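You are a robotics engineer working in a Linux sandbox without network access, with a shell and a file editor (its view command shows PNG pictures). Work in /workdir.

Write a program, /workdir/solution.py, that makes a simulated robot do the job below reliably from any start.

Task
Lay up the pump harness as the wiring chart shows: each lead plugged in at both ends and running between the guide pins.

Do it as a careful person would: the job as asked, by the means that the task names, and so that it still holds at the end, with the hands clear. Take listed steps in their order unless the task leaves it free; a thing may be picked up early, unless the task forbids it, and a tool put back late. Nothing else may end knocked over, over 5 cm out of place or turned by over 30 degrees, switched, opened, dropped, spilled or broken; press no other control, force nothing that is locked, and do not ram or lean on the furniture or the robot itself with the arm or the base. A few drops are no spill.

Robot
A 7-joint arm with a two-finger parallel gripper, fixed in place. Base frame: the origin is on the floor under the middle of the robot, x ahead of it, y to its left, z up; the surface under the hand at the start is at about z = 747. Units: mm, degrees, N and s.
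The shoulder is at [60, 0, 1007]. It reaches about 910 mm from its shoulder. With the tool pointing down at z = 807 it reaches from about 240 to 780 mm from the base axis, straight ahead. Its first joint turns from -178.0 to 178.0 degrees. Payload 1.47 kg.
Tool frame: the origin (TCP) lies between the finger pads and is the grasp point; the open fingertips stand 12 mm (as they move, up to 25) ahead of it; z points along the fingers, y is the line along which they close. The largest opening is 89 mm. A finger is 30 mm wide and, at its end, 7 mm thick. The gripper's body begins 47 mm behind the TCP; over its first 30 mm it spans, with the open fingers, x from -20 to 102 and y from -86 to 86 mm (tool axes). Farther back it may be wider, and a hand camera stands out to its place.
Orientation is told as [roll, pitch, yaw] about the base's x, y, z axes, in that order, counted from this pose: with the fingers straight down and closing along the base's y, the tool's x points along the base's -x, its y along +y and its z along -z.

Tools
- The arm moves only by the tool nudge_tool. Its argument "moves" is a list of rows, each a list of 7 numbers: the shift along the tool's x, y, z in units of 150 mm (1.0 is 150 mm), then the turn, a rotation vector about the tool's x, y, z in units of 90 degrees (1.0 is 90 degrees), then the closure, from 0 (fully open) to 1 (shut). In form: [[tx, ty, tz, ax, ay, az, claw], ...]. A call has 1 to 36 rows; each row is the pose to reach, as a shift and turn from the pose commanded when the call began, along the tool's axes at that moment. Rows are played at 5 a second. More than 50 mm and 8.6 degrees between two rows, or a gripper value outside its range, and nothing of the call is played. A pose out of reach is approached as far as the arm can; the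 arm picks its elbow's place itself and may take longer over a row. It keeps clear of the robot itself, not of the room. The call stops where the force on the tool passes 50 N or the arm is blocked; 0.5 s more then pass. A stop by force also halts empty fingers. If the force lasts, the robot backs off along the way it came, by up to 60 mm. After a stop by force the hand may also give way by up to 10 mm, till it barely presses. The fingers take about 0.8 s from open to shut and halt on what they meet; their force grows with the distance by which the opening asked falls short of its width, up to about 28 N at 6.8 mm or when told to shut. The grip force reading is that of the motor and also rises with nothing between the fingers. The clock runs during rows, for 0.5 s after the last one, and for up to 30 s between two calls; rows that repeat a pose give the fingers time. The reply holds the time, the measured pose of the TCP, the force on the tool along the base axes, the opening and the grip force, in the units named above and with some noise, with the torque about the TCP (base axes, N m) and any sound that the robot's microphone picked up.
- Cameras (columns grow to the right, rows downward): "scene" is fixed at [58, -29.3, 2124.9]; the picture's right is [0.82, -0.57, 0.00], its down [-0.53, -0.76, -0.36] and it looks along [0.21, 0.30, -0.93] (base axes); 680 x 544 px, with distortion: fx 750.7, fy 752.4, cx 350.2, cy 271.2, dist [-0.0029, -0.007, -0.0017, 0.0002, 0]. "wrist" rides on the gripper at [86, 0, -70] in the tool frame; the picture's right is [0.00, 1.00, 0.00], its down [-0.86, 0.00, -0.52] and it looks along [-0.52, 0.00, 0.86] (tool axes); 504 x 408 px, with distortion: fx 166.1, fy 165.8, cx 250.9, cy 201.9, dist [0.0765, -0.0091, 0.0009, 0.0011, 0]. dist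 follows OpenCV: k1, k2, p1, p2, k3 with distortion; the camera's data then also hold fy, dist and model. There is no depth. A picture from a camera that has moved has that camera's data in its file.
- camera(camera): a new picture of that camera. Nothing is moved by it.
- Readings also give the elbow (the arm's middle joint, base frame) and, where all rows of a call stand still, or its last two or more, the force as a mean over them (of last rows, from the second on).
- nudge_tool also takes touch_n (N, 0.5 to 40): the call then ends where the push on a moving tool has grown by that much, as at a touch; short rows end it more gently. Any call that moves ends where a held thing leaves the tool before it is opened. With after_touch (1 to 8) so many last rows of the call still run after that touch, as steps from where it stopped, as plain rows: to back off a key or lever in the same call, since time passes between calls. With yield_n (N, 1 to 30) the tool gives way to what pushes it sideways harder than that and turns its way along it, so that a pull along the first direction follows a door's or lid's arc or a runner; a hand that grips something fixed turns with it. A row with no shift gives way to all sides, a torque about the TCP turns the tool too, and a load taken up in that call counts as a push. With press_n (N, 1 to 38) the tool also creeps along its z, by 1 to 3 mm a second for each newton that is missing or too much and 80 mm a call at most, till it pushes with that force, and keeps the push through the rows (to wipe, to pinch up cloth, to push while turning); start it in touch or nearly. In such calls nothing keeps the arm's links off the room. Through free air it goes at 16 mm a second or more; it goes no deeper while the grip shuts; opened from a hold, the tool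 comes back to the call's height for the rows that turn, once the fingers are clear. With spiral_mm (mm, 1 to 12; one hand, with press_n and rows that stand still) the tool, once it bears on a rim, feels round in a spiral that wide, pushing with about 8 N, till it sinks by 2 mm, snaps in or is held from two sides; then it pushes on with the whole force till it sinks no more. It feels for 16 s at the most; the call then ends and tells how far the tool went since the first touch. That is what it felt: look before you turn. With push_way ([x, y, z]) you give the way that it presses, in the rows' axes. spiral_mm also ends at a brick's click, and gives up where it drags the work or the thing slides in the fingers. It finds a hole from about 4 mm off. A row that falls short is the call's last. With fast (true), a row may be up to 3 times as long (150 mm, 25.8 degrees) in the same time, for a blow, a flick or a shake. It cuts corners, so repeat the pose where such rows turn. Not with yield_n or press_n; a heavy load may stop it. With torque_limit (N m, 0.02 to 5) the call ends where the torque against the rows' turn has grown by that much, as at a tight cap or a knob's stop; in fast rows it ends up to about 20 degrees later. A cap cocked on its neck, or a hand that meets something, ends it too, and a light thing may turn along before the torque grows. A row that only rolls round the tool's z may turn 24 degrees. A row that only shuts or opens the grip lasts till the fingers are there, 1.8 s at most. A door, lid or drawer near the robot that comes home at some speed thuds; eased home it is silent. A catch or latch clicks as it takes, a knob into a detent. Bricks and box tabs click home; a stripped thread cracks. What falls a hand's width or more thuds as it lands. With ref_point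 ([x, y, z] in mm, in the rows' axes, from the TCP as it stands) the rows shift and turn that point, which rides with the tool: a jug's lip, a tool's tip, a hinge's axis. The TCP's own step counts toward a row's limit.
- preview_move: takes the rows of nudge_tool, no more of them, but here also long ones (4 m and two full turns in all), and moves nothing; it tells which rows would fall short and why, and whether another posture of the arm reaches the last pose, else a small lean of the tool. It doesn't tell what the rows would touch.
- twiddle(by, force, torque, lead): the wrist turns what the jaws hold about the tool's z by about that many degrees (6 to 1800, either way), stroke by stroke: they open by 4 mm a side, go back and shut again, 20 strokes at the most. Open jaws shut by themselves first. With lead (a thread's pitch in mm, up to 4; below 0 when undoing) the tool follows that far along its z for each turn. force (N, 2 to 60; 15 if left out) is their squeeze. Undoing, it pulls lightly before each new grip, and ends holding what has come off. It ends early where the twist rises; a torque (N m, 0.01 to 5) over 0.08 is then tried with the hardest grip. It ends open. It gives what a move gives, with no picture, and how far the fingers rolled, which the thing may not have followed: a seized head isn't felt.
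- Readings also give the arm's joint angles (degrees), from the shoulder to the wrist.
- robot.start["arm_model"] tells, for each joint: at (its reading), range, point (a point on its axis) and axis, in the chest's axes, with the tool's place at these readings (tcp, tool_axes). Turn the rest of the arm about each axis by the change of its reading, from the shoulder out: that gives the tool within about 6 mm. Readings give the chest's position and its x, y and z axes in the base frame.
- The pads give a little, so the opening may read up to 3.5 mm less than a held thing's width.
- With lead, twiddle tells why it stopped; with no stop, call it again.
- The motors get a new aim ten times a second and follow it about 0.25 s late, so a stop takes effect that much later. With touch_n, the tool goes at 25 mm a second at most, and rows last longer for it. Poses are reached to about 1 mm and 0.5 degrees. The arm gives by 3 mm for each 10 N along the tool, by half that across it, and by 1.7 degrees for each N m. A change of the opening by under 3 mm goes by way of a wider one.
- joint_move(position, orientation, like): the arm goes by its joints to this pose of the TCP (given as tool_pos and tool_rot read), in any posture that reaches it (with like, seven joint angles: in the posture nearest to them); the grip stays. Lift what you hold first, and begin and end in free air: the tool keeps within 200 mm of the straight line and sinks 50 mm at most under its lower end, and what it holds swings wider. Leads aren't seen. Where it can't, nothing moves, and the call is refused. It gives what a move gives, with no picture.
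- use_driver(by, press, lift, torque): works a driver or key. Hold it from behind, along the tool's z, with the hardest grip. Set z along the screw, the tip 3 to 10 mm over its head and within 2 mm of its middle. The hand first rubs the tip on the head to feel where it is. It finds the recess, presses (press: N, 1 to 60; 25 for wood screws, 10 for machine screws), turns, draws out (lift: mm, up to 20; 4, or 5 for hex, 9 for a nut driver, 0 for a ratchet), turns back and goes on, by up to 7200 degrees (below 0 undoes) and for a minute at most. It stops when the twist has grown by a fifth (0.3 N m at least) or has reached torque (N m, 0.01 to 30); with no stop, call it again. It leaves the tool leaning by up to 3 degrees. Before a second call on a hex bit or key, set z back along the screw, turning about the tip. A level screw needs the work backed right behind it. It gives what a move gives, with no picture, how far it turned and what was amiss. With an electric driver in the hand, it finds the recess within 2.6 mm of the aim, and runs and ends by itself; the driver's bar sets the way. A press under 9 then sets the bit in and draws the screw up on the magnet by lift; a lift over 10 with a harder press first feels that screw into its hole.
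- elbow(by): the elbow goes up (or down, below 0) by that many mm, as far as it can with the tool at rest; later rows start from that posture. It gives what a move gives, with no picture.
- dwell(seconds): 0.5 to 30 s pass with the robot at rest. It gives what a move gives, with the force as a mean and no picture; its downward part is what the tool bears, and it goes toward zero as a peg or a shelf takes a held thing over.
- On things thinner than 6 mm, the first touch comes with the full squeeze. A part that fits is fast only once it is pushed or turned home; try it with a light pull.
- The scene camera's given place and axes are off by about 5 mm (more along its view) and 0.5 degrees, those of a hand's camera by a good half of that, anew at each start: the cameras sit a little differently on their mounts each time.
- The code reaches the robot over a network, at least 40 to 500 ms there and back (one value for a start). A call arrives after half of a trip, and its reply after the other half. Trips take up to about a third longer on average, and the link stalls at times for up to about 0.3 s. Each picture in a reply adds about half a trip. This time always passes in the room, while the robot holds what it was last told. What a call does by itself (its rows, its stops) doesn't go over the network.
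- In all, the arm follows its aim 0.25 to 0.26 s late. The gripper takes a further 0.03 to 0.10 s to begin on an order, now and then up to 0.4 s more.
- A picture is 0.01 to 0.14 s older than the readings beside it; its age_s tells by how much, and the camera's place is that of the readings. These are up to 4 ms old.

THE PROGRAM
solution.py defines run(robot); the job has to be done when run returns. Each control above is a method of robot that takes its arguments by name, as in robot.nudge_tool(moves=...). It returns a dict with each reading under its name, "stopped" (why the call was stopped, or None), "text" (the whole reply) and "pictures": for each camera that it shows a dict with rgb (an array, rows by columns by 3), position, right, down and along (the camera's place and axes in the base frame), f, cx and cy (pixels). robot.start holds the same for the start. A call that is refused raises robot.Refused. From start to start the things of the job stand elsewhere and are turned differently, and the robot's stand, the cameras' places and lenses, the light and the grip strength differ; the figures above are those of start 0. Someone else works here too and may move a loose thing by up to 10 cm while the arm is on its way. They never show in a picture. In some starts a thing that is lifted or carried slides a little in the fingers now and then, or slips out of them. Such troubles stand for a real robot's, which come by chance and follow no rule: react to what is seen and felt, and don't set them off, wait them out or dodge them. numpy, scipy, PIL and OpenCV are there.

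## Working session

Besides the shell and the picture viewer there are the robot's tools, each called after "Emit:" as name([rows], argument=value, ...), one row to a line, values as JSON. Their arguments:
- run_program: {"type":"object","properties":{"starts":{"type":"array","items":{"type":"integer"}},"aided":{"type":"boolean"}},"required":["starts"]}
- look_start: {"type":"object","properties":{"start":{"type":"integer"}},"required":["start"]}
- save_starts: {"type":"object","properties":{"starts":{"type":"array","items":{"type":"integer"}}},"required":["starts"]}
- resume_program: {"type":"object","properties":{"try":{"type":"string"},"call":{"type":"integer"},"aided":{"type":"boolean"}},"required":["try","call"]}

Start 0 reads:
clock: 0.0
tool_pos: [327.9, 372.6, 1020.7]
tool_rot: [0.0, 0.0, 0.0]
contact_force: [0.3, 0.6, -0.1]
ft_torque: [0.0, 0.03, -0.02]
opening: 88.7
grip_force: 0.1
joint angles: [53.6, -3.7, 0.7, 112.3, 0.0, 71.5, -125.8]
elbow: [79.0, 25.3, 1303.0]
chest position: [-0.1, -0.3, 1007.0]
chest axes: [[1.0, 0.0, 0.0], [0.0, 1.0, 0.0], [0.0, 0.0, 1.0]]
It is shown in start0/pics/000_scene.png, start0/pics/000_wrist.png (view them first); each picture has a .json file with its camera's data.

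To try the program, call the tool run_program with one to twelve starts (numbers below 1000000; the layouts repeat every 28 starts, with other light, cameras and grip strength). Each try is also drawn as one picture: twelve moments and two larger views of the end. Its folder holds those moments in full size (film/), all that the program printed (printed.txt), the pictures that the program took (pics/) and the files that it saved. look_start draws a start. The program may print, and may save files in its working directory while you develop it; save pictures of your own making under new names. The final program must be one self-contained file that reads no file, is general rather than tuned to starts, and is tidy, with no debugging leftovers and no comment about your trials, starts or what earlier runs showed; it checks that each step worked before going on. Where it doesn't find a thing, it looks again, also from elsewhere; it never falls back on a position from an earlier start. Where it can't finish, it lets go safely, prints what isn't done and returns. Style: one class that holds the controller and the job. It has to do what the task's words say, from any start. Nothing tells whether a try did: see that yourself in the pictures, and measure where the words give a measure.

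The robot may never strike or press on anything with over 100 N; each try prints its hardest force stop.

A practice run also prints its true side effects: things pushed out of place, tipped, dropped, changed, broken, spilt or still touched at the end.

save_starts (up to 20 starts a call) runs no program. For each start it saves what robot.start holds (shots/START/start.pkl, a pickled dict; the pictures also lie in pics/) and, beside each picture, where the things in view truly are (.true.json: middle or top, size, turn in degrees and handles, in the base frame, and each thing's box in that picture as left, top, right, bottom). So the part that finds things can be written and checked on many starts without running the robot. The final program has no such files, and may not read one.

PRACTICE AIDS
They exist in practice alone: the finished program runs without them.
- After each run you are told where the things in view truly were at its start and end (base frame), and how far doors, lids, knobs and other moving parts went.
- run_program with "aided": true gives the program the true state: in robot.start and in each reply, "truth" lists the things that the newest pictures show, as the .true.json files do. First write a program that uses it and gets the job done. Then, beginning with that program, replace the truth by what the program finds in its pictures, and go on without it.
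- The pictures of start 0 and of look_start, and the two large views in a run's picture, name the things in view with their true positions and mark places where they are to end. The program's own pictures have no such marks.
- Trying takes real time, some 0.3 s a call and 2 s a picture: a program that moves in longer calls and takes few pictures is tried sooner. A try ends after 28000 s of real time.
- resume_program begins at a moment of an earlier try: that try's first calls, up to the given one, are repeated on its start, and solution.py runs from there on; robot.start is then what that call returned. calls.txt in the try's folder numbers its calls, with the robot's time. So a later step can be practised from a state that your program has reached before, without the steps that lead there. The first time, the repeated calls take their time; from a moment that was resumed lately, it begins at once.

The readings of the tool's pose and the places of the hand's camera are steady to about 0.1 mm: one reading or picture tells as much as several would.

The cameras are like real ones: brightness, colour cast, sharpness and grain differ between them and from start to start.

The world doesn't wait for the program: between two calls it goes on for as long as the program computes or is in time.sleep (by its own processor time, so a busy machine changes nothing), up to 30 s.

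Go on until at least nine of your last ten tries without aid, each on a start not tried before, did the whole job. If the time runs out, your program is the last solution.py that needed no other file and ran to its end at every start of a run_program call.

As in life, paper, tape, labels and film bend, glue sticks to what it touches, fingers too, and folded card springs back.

```bash
cd /workdir; ls -laR . | head -50; cat start0/pics/*.json; nproc; python3 -V
```

```text
.:
total 16
drwxr-xr-x  4 agent agent 4096 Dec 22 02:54 .
drwxr-xr-x 22 root  root  4096 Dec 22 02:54 ..
drwxr-xr-x  2 agent agent 4096 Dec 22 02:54 pics
drwxr-xr-x  3 agent agent 4096 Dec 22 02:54 start0

./pics:
total 8
drwxr-xr-x 2 agent agent 4096 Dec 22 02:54 .
drwxr-xr-x 4 agent agent 4096 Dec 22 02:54 ..

./start0:
total 12
drwxr-xr-x 3 agent agent 4096 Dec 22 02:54 .
drwxr-xr-x 4 agent agent 4096 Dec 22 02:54 ..
drwxr-xr-x 2 agent agent 4096 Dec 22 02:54 pics

./start0/pics:
total 780
drwxr-xr-x 2 agent agent   4096 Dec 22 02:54 .
drwxr-xr-x 3 agent agent   4096 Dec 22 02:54 ..
-rw-r--r-- 1 agent agent    272 Jan  1  1970 000_scene.json
-rw-r--r-- 1 agent agent 482537 Jan  1  1970 000_scene.png
-rw-r--r-- 1 agent agent    267 Jan  1  1970 000_wrist.json
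-rw-r--r-- 1 agent agent 296296 Jan  1  1970 000_wrist.png
{"position": [58.0, -29.3, 2124.9], "right": [0.8192, -0.5736, 0.0], "down": [-0.534, -0.7627, -0.3648], "along": [0.2092, 0.2988, -0.9311], "f": 750.7, "cx": 350.2, "cy": 271.2, "fy": 752.4, "dist": [-0.0029, -0.007, -0.0017, 0.0002, 0], "model": "radial", "age_s": 0.06}{"position": [241.4, 372.5, 1091.4], "right": [-0.0006, 1.0, -0.0004], "down": [0.855, 0.0007, 0.5186], "along": [0.5186, 0.0, -0.855], "f": 166.1, "cx": 250.9, "cy": 201.9, "fy": 165.8, "dist": [0.0765, -0.0091, 0.0009, 0.0011, 0], "model": "radial", "age_s": 0.044}2
Python 3.13.15
```

View /workdir/start0/pics/000_scene.png

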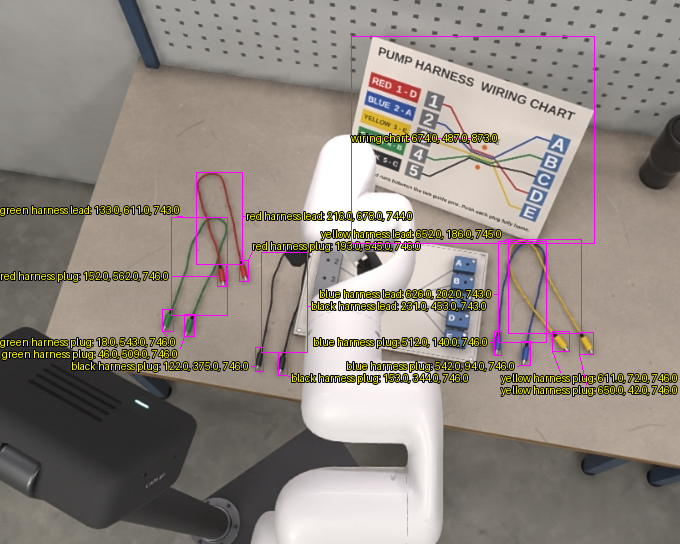

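View /workdir/start0/pics/000_wrist.png

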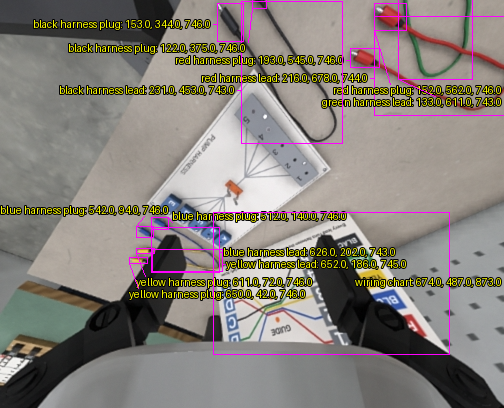

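Emit:
save_starts(starts=[0,1,2,3,4,5,6,7,8,9,10,11,12,13,14,15,16,17,18,19])

```text
shots/0: start.pkl, pics/000_scene.true.json, pics/000_wrist.true.json
shots/1: start.pkl, pics/000_scene.true.json, pics/000_wrist.true.json
shots/2: start.pkl, pics/000_scene.true.json, pics/000_wrist.true.json
shots/3: start.pkl, pics/000_scene.true.json, pics/000_wrist.true.json
shots/4: start.pkl, pics/000_scene.true.json, pics/000_wrist.true.json
shots/5: start.pkl, pics/000_scene.true.json, pics/000_wrist.true.json
shots/6: start.pkl, pics/000_scene.true.json, pics/000_wrist.true.json
shots/7: start.pkl, pics/000_scene.true.json, pics/000_wrist.true.json
shots/8: start.pkl, pics/000_scene.true.json, pics/000_wrist.true.json
shots/9: start.pkl, pics/000_scene.true.json, pics/000_wrist.true.json
shots/10: start.pkl, pics/000_scene.true.json, pics/000_wrist.true.json
shots/11: start.pkl, pics/000_scene.true.json, pics/000_wrist.true.json
shots/12: start.pkl, pics/000_scene.true.json, pics/000_wrist.true.json
shots/13: start.pkl, pics/000_scene.true.json, pics/000_wrist.true.json
shots/14: start.pkl, pics/000_scene.true.json, pics/000_wrist.true.json
shots/15: start.pkl, pics/000_scene.true.json, pics/000_wrist.true.json
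shots/16: start.pkl, pics/000_scene.true.json, pics/000_wrist.true.json
shots/17: start.pkl, pics/000_scene.true.json, pics/000_wrist.true.json
shots/18: start.pkl, pics/000_scene.true.json, pics/000_wrist.true.json
shots/19: start.pkl, pics/000_scene.true.json, pics/000_wrist.true.json
```

Emit:
look_start(start=1)

```text
clock: 0.0
tool_pos: [339.4, 195.6, 1111.0]
tool_rot: [0.0, 0.0, 0.0]
contact_force: [0.3, -0.1, -0.1]
ft_torque: [-0.03, -0.01, 0.0]
opening: 88.8
grip_force: 0.0
joint angles: [55.0, -26.9, -14.8, 117.9, -6.6, 88.3, -138.0]
elbow: [18.8, -79.5, 1289.6]
chest position: [-0.1, 0.1, 1007.0]
chest axes: [[1.0, 0.0, 0.0], [0.0, 1.0, 0.0], [0.0, 0.0, 1.0]]
pictures: runs/002_start1/pics/000_scene.png, runs/002_start1/pics/000_wrist.png
```

```bash
cd /workdir; ls -R shots/0 runs; cat shots/0/pics/000_scene.true.json; echo; cat shots/0/pics/000_wrist.true.json; python3 -c "
import pickle
s=pickle.load(open('shots/0/start.pkl','rb'))
for k,v in s.items():
    if k=='pictures':
        for c,p in v.items(): print(c,{a:(b if a!='rgb' else b.shape) for a,b in p.items()})
    else: print(k,repr(v))
"
```

```text
runs:
002_start1

runs/002_start1:
pics

runs/002_start1/pics:
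000_scene.json
000_scene.png
000_wrist.json
000_wrist.png

shots/0:
pics
start.pkl

shots/0/pics:
000_scene.json
000_scene.png
000_scene.true.json
000_wrist.json
000_wrist.png
000_wrist.true.json
{"time_s": 0.0, "things": [{"name": "red harness lead", "centre": [216.0, 678.0, 744.0], "corners": [[160.0, 581.0, 747.0], [199.0, 564.0, 746.0], [264.0, 760.0, 742.0], [225.0, 773.0, 742.0]], "top_z": 747.0, "box": [196, 172, 242, 264]}, {"name": "red harness plug", "centre": [152.0, 562.0, 746.0], "size": [12.0, 12.0, 46.0], "yaw": -22.0, "tilt": 89, "foot_top_z": [740.0, 753.0], "box": [217, 264, 226, 286]}, {"name": "red harness plug", "centre": [193.0, 545.0, 746.0], "size": [12.0, 12.0, 46.0], "yaw": -18.0, "tilt": 90, "foot_top_z": [740.0, 752.0], "box": [239, 260, 248, 281]}, {"name": "blue harness lead", "centre": [626.0, 202.0, 743.0], "corners": [[557.0, 107.0, 746.0], [709.0, 239.0, 742.0], [685.0, 272.0, 743.0], [526.0, 155.0, 746.0]], "top_z": 746.0, "box": [498, 241, 546, 342]}, {"name": "blue harness plug", "centre": [512.0, 140.0, 746.0], "size": [12.0, 12.0, 46.0], "yaw": -44.0, "tilt": 90, "foot_top_z": [740.0, 752.0], "box": [494, 331, 501, 355]}, {"name": "blue harness plug", "centre": [542.0, 94.0, 746.0], "size": [12.0, 12.0, 46.0], "yaw": -50.0, "tilt": 90, "foot_top_z": [740.0, 752.0], "box": [521, 341, 530, 365]}, {"name": "yellow harness lead", "centre": [652.0, 186.0, 745.0], "corners": [[611.0, 93.0, 747.0], [654.0, 62.0, 746.0], [691.0, 274.0, 747.0], [661.0, 279.0, 743.0]], "top_z": 747.0, "box": [508, 239, 581, 333]}, {"name": "yellow harness plug", "centre": [611.0, 72.0, 746.0], "size": [12.0, 12.0, 46.0], "yaw": 0.0, "tilt": 88, "foot_top_z": [740.0, 753.0], "box": [552, 331, 569, 351]}, {"name": "yellow harness plug", "centre": [650.0, 42.0,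 746.0], "size": [12.0, 12.0, 46.0], "yaw": -11.0, "tilt": 90, "foot_top_z": [740.0, 752.0], "box": [579, 332, 593, 354]}, {"name": "green harness lead", "centre": [133.0, 611.0, 743.0], "corners": [[62.0, 523.0, 746.0], [217.0, 657.0, 742.0], [193.0, 684.0, 742.0], [34.0, 556.0, 746.0]], "top_z": 746.0, "box": [171, 217, 227, 315]}, {"name": "green harness plug", "centre": [18.0, 543.0, 746.0], "size": [12.0, 12.0, 46.0], "yaw": -50.0, "tilt": 90, "foot_top_z": [740.0, 752.0], "box": [162, 309, 173, 331]}, {"name": "green harness plug", "centre": [46.0, 509.0, 746.0], "size": [12.0, 12.0, 46.0], "yaw": -50.0, "tilt": 90, "foot_top_z": [740.0, 752.0], "box": [184, 314, 194, 336]}, {"name": "black harness lead", "centre": [231.0, 453.0, 743.0], "corners": [[136.0, 390.0, 746.0], [168.0, 359.0, 746.0], [310.0, 507.0, 742.0], [284.0, 531.0, 742.0]], "top_z": 746.0, "box": [261, 252, 307, 352]}, {"name": "black harness plug", "centre": [122.0, 375.0, 746.0], "size": [12.0, 12.0, 46.0], "yaw": -45.0, "tilt": 90, "foot_top_z": [740.0, 752.0], "box": [255, 347, 263, 371]}, {"name": "black harness plug", "centre": [153.0, 344.0, 746.0], "size": [12.0, 12.0, 46.0], "yaw": -45.0, "tilt": 90, "foot_top_z": [740.0, 752.0], "box": [278, 352, 287, 375]}, {"name": "wiring chart", "centre": [674.0, 487.0, 873.0], "size": [420.0, 193.0, 265.0], "yaw": -58.0, "tilt": 0, "foot_top_z": [740.0, 1005.0], "box": [351, 36, 594, 243]}]}
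{"time_s": 0.0, "things": [{"name": "red harness lead", "centre": [216.0, 678.0, 744.0], "corners": [[160.0, 581.0, 747.0], [199.0, 564.0, 746.0], [264.0, 760.0, 742.0], [225.0, 773.0, 742.0]], "top_z": 747.0, "box": [374, 16, 515, 115]}, {"name": "red harness plug", "centre": [152.0, 562.0, 746.0], "size": [12.0, 12.0, 46.0], "yaw": -22.0, "tilt": 89, "foot_top_z": [740.0, 753.0], "box": [374, 3, 406, 30]}, {"name": "red harness plug", "centre": [193.0, 545.0, 746.0], "size": [12.0, 12.0, 46.0], "yaw": -18.0, "tilt": 90, "foot_top_z": [740.0, 752.0], "box": [350, 48, 379, 67]}, {"name": "blue harness lead", "centre": [626.0, 202.0, 743.0], "corners": [[557.0, 107.0, 746.0], [709.0, 239.0, 742.0], [685.0, 272.0, 743.0], [526.0, 155.0, 746.0]], "top_z": 746.0, "box": [151, 227, 219, 272]}, {"name": "blue harness plug", "centre": [512.0, 140.0, 746.0], "size": [12.0, 12.0, 46.0], "yaw": -44.0, "tilt": 90, "foot_top_z": [740.0, 752.0], "box": [151, 217, 168, 229]}, {"name": "blue harness plug", "centre": [542.0, 94.0, 746.0], "size": [12.0, 12.0, 46.0], "yaw": -50.0, "tilt": 90, "foot_top_z": [740.0, 752.0], "box": [136, 226, 153, 237]}, {"name": "yellow harness lead", "centre": [652.0, 186.0, 745.0], "corners": [[611.0, 93.0, 747.0], [654.0, 62.0, 746.0], [691.0, 274.0, 747.0], [661.0, 279.0, 743.0]], "top_z": 747.0, "box": [152, 249, 222, 271]}, {"name": "yellow harness plug", "centre": [611.0, 72.0, 746.0], "size": [12.0, 12.0, 46.0], "yaw": 0.0, "tilt": 88, "foot_top_z": [740.0, 753.0], "box": [136, 248, 154, 253]}, {"name": "yellow harness plug", "centre": [650.0, 42.0, 746.0], "size": [12.0, 12.0, 46.0], "yaw": -11.0, "tilt": 90, "foot_top_z": [740.0, 752.0], "box": [129, 257, 147, 263]}, {"name": "green harness lead", "centre": [133.0, 611.0, 743.0], "corners": [[62.0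, 523.0, 746.0], [217.0, 657.0, 742.0], [193.0, 684.0, 742.0], [34.0, 556.0, 746.0]], "top_z": 746.0, "box": [398, -15, 472, 79]}, {"name": "green harness plug", "centre": [18.0, 543.0, 746.0], "size": [12.0, 12.0, 46.0], "yaw": -50.0, "tilt": 90, "foot_top_z": [740.0, 752.0]}, {"name": "green harness plug", "centre": [46.0, 509.0, 746.0], "size": [12.0, 12.0, 46.0], "yaw": -50.0, "tilt": 90, "foot_top_z": [740.0, 752.0]}, {"name": "black harness lead", "centre": [231.0, 453.0, 743.0], "corners": [[136.0, 390.0, 746.0], [168.0, 359.0, 746.0], [310.0, 507.0, 742.0], [284.0, 531.0, 742.0]], "top_z": 746.0, "box": [241, 1, 342, 143]}, {"name": "black harness plug", "centre": [122.0, 375.0, 746.0], "size": [12.0, 12.0, 46.0], "yaw": -45.0, "tilt": 90, "foot_top_z": [740.0, 752.0], "box": [252, -4, 266, 8]}, {"name": "black harness plug", "centre": [153.0, 344.0, 746.0], "size": [12.0, 12.0, 46.0], "yaw": -45.0, "tilt": 90, "foot_top_z": [740.0, 752.0], "box": [217, 3, 243, 41]}, {"name": "wiring chart", "centre": [674.0, 487.0, 873.0], "size": [420.0, 193.0, 265.0], "yaw": -58.0, "tilt": 0, "foot_top_z": [740.0, 1005.0], "box": [213, 212, 449, 354]}]}stopped None
text 'clock: 0.0\ntool_pos: [327.9, 372.6, 1020.7]\ntool_rot: [0.0, 0.0, 0.0]\ncontact_force: [0.3, 0.6, -0.1]\nft_torque: [0.0, 0.03, -0.02]\nopening: 88.7\ngrip_force: 0.1\njoint angles: [53.6, -3.7, 0.7, 112.3, 0.0, 71.5, -125.8]\nelbow: [79.0, 25.3, 1303.0]\nchest position: [-0.1, -0.3, 1007.0]\nchest axes: [[1.0, 0.0, 0.0], [0.0, 1.0, 0.0], [0.0, 0.0, 1.0]]'
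clock 0.0
tool_pos [327.9, 372.6, 1020.7]
tool_rot [0.0, 0.0, 0.0]
contact_force [0.3, 0.6, -0.1]
ft_torque [0.0, 0.03, -0.02]
opening 88.7
grip_force 0.1
joint angles [53.6, -3.7, 0.7, 112.3, 0.0, 71.5, -125.8]
elbow [79.0, 25.3, 1303.0]
chest position [-0.1, -0.3, 1007.0]
chest axes [[1.0, 0.0, 0.0], [0.0, 1.0, 0.0], [0.0, 0.0, 1.0]]
scene {'position': array([  58. ,  -29.3, 2124.9]), 'right': array([ 0.8192, -0.5736,  0.    ]), 'down': array([-0.534 , -0.7627, -0.3648]), 'along': array([ 0.2092,  0.2988, -0.9311]), 'f': 750.7, 'cx': 350.2, 'cy': 271.2, 'fy': 752.4, 'dist': array([-0.0029, -0.007 , -0.0017,  0.0002,  0.    ]), 'model': 'radial', 'age_s': 0.06, 'rgb': (544, 680, 3)}
wrist {'position': array([ 241.4,  372.5, 1091.4]), 'right': array([-6.e-04,  1.e+00, -4.e-04]), 'down': array([8.550e-01, 7.000e-04, 5.186e-01]), 'along': array([ 0.5186,  0.    , -0.855 ]), 'f': 166.1, 'cx': 250.9, 'cy': 201.9, 'fy': 165.8, 'dist': array([ 0.0765, -0.0091,  0.0009,  0.0011,  0.    ]), 'model': 'radial', 'age_s': 0.044, 'rgb': (408, 504, 3)}
arm_model {'at': [53.56, -3.72, 0.68, 112.26, 0.04, 71.46, -125.77], 'range': [[-175.0, 175.0], [-116.0, 118.0], [-175.0, 175.0], [-3.0, 181.0], [-175.0, 175.0], [-95.0, 178.0], [-175.0, 175.0]], 'point': [[60.0, 0.0, 0.0], [60.0, 0.0, 0.0], [48.7, -15.3, 292.4], [79.3, 27.2, 295.8], [283.5, 310.7, 260.4], [283.5, 310.7, 260.4], [327.9, 372.4, 163.4]], 'axis': [[0.0, 0.0, 1.0], [-0.8045, 0.5939, 0.0], [-0.0386, -0.0522, 0.9979], [-0.8115, 0.5844, -0.0008], [0.5543, 0.7692, -0.3179], [-0.8113, 0.5846, -0.0001], [0.0001, 0.0, -1.0]], 'slides': [False, False, False, False, False, False, False], 'tcp': [328.0, 372.4, 13.6], 'tool_axes': [[-1.0, 0.0001, -0.0001], [0.0001, 1.0, 0.0], [0.0001, 0.0, -1.0]]}
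```

View /workdir/runs/002_start1/pics/000_scene.png

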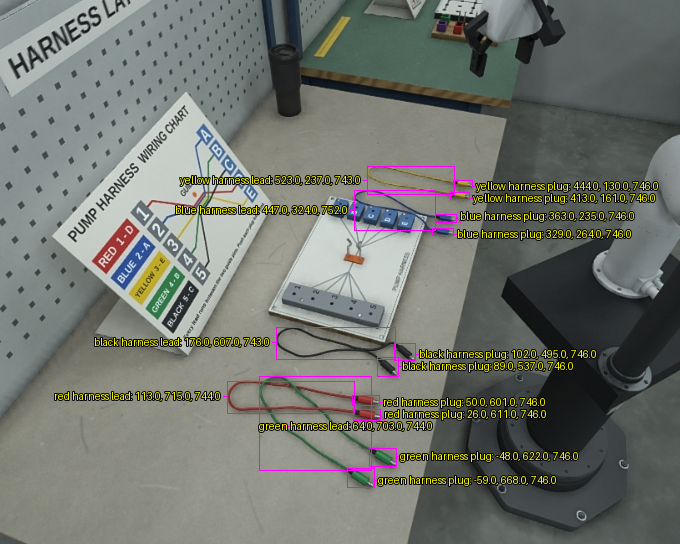

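Emit:
save_starts(starts=[20,21,22,23,24,25,26,27,28,29,30,31,56,57])

```text
shots/20: start.pkl, pics/000_scene.true.json, pics/000_wrist.true.json
shots/21: start.pkl, pics/000_scene.true.json, pics/000_wrist.true.json
shots/22: start.pkl, pics/000_scene.true.json, pics/000_wrist.true.json
shots/23: start.pkl, pics/000_scene.true.json, pics/000_wrist.true.json
shots/24: start.pkl, pics/000_scene.true.json, pics/000_wrist.true.json
shots/25: start.pkl, pics/000_scene.true.json, pics/000_wrist.true.json
shots/26: start.pkl, pics/000_scene.true.json, pics/000_wrist.true.json
shots/27: start.pkl, pics/000_scene.true.json, pics/000_wrist.true.json
shots/28: start.pkl, pics/000_scene.true.json, pics/000_wrist.true.json
shots/29: start.pkl, pics/000_scene.true.json, pics/000_wrist.true.json
shots/30: start.pkl, pics/000_scene.true.json, pics/000_wrist.true.json
shots/31: start.pkl, pics/000_scene.true.json, pics/000_wrist.true.json
shots/56: start.pkl, pics/000_scene.true.json, pics/000_wrist.true.json
shots/57: start.pkl, pics/000_scene.true.json, pics/000_wrist.true.json
```

```bash
cd /workdir; mkdir -p v; cat > tile.py <<'E'
import cv2,numpy as np,sys
def tile(ims,n,labels=None):
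    h=max(i.shape[0] for i in ims);w=max(i.shape[1] for i in ims)
    R=(len(ims)+n-1)//n
    o=np.zeros((R*h,n*w,3),np.uint8)
    for k,i in enumerate(ims):
        i=i.copy()
        if i.ndim==2: i=cv2.cvtColor(i,cv2.COLOR_GRAY2BGR)
        if labels: cv2.putText(i,str(labels[k]),(5,20),0,0.7,(255,0,255),2)
        o[k//n*h:k//n*h+i.shape[0],k%n*w:k%n*w+i.shape[1]]=i
    return o
E
python3 -c "
from tile import *
import pickle
for b in range(0,20,6):
    ss=list(range(b,min(b+6,20)))
    ims=[pickle.load(open(f'shots/{s}/start.pkl','rb'))['pictures']['scene']['rgb'][:,:,::-1] for s in ss]
    cv2.imwrite(f'v/sc{b}.png',tile(ims,3,ss))
    ims=[pickle.load(open(f'shots/{s}/start.pkl','rb'))['pictures']['wrist']['rgb'][:,:,::-1] for s in ss]
    cv2.imwrite(f'v/wr{b}.png',tile(ims,3,ss))
for s in range(20):
    S=pickle.load(open(f'shots/{s}/start.pkl','rb'))
    p=S['pictures']['scene'];w=S['pictures']['wrist']
    print(s,S['tool_pos'],S['tool_rot'],S['chest position'],p['position'],p['along'],p['f'],p['rgb'].shape,w['f'],w['rgb'].shape,w['model'],p['model'],np.round(w['position']-S['tool_pos'],1),w['along'])
"
```

```text
0 [327.9, 372.6, 1020.7] [0.0, 0.0, 0.0] [-0.1, -0.3, 1007.0] [  58.   -29.3 2124.9] [ 0.2092  0.2988 -0.9311] 750.7 (544, 680, 3) 166.1 (408, 504, 3) radial radial [-86.5  -0.1  70.7] [ 0.5186  0.     -0.855 ]
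1 [339.4, 195.6, 1111.0] [0.0, 0.0, 0.0] [-0.1, 0.1, 1007.0] [-301.2  805.3 1539.1] [ 0.5913 -0.2961 -0.7502] 512.6 (544, 680, 3) 166.1 (408, 504, 3) radial radial [-86.8   0.   71.3] [ 0.5171 -0.0009 -0.8559]
2 [465.7, 261.5, 1027.9] [0.0, 0.0, 0.0] [0.1, 0.2, 1007.0] [ 205.2 -251.4 1836.7] [ 0.1819  0.1164 -0.9764] 697.3 (544, 680, 3) 166.1 (408, 504, 3) radial radial [-86.    0.   71.1] [ 0.5164 -0.0013 -0.8564]
3 [379.7, 95.9, 1102.4] [0.0, 0.0, 0.0] [-0.1, 0.1, 1007.0] [ 928.5 -269.5 1510.2] [-0.4239  0.5566 -0.7145] 502.2 (544, 680, 3) 166.1 (408, 504, 3) radial radial [-86.3   0.8  71.3] [ 5.158e-01 -6.000e-04 -8.567e-01]
4 [385.3, 68.4, 1058.2] [0.0, 0.0, 0.0] [0.1, -0.0, 1007.0] [  59.4 -209.5 2108.9] [ 0.2625  0.1534 -0.9527] 750.7 (544, 680, 3) 166.1 (408, 504, 3) radial radial [-86.1   0.3  71. ] [ 5.181e-01  5.000e-04 -8.553e-01]
5 [404.0, 157.6, 1070.2] [0.0, 0.0, 0.0] [-0.1, 0.1, 1007.0] [ 150.3  284.  1834. ] [ 0.162   0.0416 -0.9859] 588.9 (544, 680, 3) 166.1 (408, 504, 3) radial radial [-86.6  -0.1  71.3] [ 5.169e-01  6.000e-04 -8.560e-01]
6 [441.9, -71.5, 1100.5] [0.0, 0.0, 0.0] [0.0, -0.0, 1007.0] [ -83.3  735.2 1526.2] [ 0.5291 -0.4965 -0.6881] 637.2 (544, 680, 3) 166.1 (408, 504, 3) radial radial [-86.2   0.5  71.2] [ 0.5174  0.0014 -0.8558]
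7 [302.9, 390.1, 1046.2] [0.0, 0.0, 0.0] [-0.0, 0.1, 1006.9] [ 271.   192.9 1868.3] [ 0.1606  0.1136 -0.9805] 581.3 (544, 680, 3) 166.1 (408, 504, 3) radial radial [-86.5   0.3  71. ] [ 0.5186 -0.0009 -0.8551]
8 [461.7, 38.2, 1057.8] [0.0, 0.0, 0.0] [-0.1, -0.2, 1007.0] [  48.1 -191.7 2107.7] [ 0.2679  0.1368 -0.9537] 750.7 (544, 680, 3) 166.1 (408, 504, 3) radial radial [-86.5  -0.6  70.9] [ 5.181e-01  7.000e-04 -8.553e-01]
9 [531.8, -46.9, 1019.9] [0.0, 0.0, 0.0] [-0.0, -0.0, 1006.9] [ 161.  -642.4 1501.4] [ 0.2763  0.6603 -0.6983] 535.9 (544, 680, 3) 166.1 (408, 504, 3) radial radial [-86.1  -0.7  70.9] [ 5.162e-01  8.000e-04 -8.565e-01]
10 [443.5, -297.5, 1029.5] [0.0, 0.0, 0.1] [-0.1, 0.1, 1007.0] [  60.6  205.9 1781. ] [ 0.332  -0.1076 -0.9371] 715.1 (544, 680, 3) 166.1 (408, 504, 3) radial radial [-86.8  -0.6  70.9] [ 5.171e-01  2.000e-04 -8.560e-01]
11 [458.0, -68.2, 1038.2] [0.0, 0.0, 0.0] [0.1, -0.1, 1007.1] [  51.7 -213.5 2116.9] [ 0.2486  0.2128 -0.9449] 750.7 (544, 680, 3) 166.1 (408, 504, 3) radial radial [-86.3  -0.3  71. ] [ 0.5169  0.0015 -0.856 ]
12 [412.6, -209.4, 1078.9] [0.0, 0.0, 0.0] [0.1, -0.1, 1006.8] [ 276.8  429.7 1799.5] [ 0.0956 -0.2544 -0.9624] 434.6 (544, 680, 3) 166.1 (408, 504, 3) radial radial [-86.5  -0.5  71.3] [ 0.5171 -0.0015 -0.856 ]
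13 [381.0, 90.6, 1075.7] [0.0, 0.0, 0.0] [-0.2, -0.1, 1007.1] [ 215.6  144.  1849.1] [ 0.0932  0.2658 -0.9595] 555.8 (544, 680, 3) 166.1 (408, 504, 3) radial radial [-86.4   0.4  70.7] [ 0.5166  0.001  -0.8563]
14 [446.0, -123.0, 1017.8] [0.0, 0.0, 0.0] [0.0, -0.1, 1006.9] [  81.  -295.7 2138.9] [ 0.2216  0.2297 -0.9477] 731.9 (544, 680, 3) 166.1 (408, 504, 3) radial radial [-86.3  -0.2  70.6] [ 0.5187  0.0016 -0.8549]
15 [352.3, -152.0, 1116.4] [0.0, 0.0, 0.0] [0.1, 0.1, 1007.1] [ 208.8  170.  1837.2] [ 0.2118 -0.0751 -0.9744] 546.1 (544, 680, 3) 166.1 (408, 504, 3) radial radial [-86.7  -0.3  70.6] [ 5.168e-01  5.000e-04 -8.561e-01]
16 [435.0, -158.0, 1021.6] [0.0, 0.0, 0.0] [-0.0, 0.0, 1007.0] [ 221.1  247.  1831.1] [ 0.1595 -0.0719 -0.9846] 582.6 (544, 680, 3) 166.1 (408, 504, 3) radial radial [-85.7   0.   71. ] [ 5.164e-01  3.000e-04 -8.564e-01]
17 [423.7, -160.3, 1060.5] [0.0, 0.0, 0.0] [0.0, -0.1, 1007.1] [ -98.  -560.3 1454.7] [ 0.5803  0.5159 -0.6301] 702.3 (544, 680, 3) 166.1 (408, 504, 3) radial radial [-86.2  -0.4  71.3] [ 0.5165 -0.001  -0.8563]
18 [239.5, 325.4, 1008.2] [0.0, 0.0, 0.0] [0.3, 0.0, 1007.2] [ 148.6  268.1 1818.8] [ 0.1386  0.1582 -0.9776] 556.3 (544, 680, 3) 166.1 (408, 504, 3) radial radial [-86.4   0.6  70.9] [ 5.163e-01  8.000e-04 -8.564e-01]
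19 [362.8, -72.8, 1084.4] [0.0, -0.1, 0.1] [0.0, 0.1, 1006.9] [  81.1 -450.1 1680.2] [ 0.3132  0.3931 -0.8645] 563.6 (544, 680, 3) 166.1 (408, 504, 3) radial radial [-86.1  -0.1  71.2] [ 5.194e-01  6.000e-04 -8.545e-01]
```

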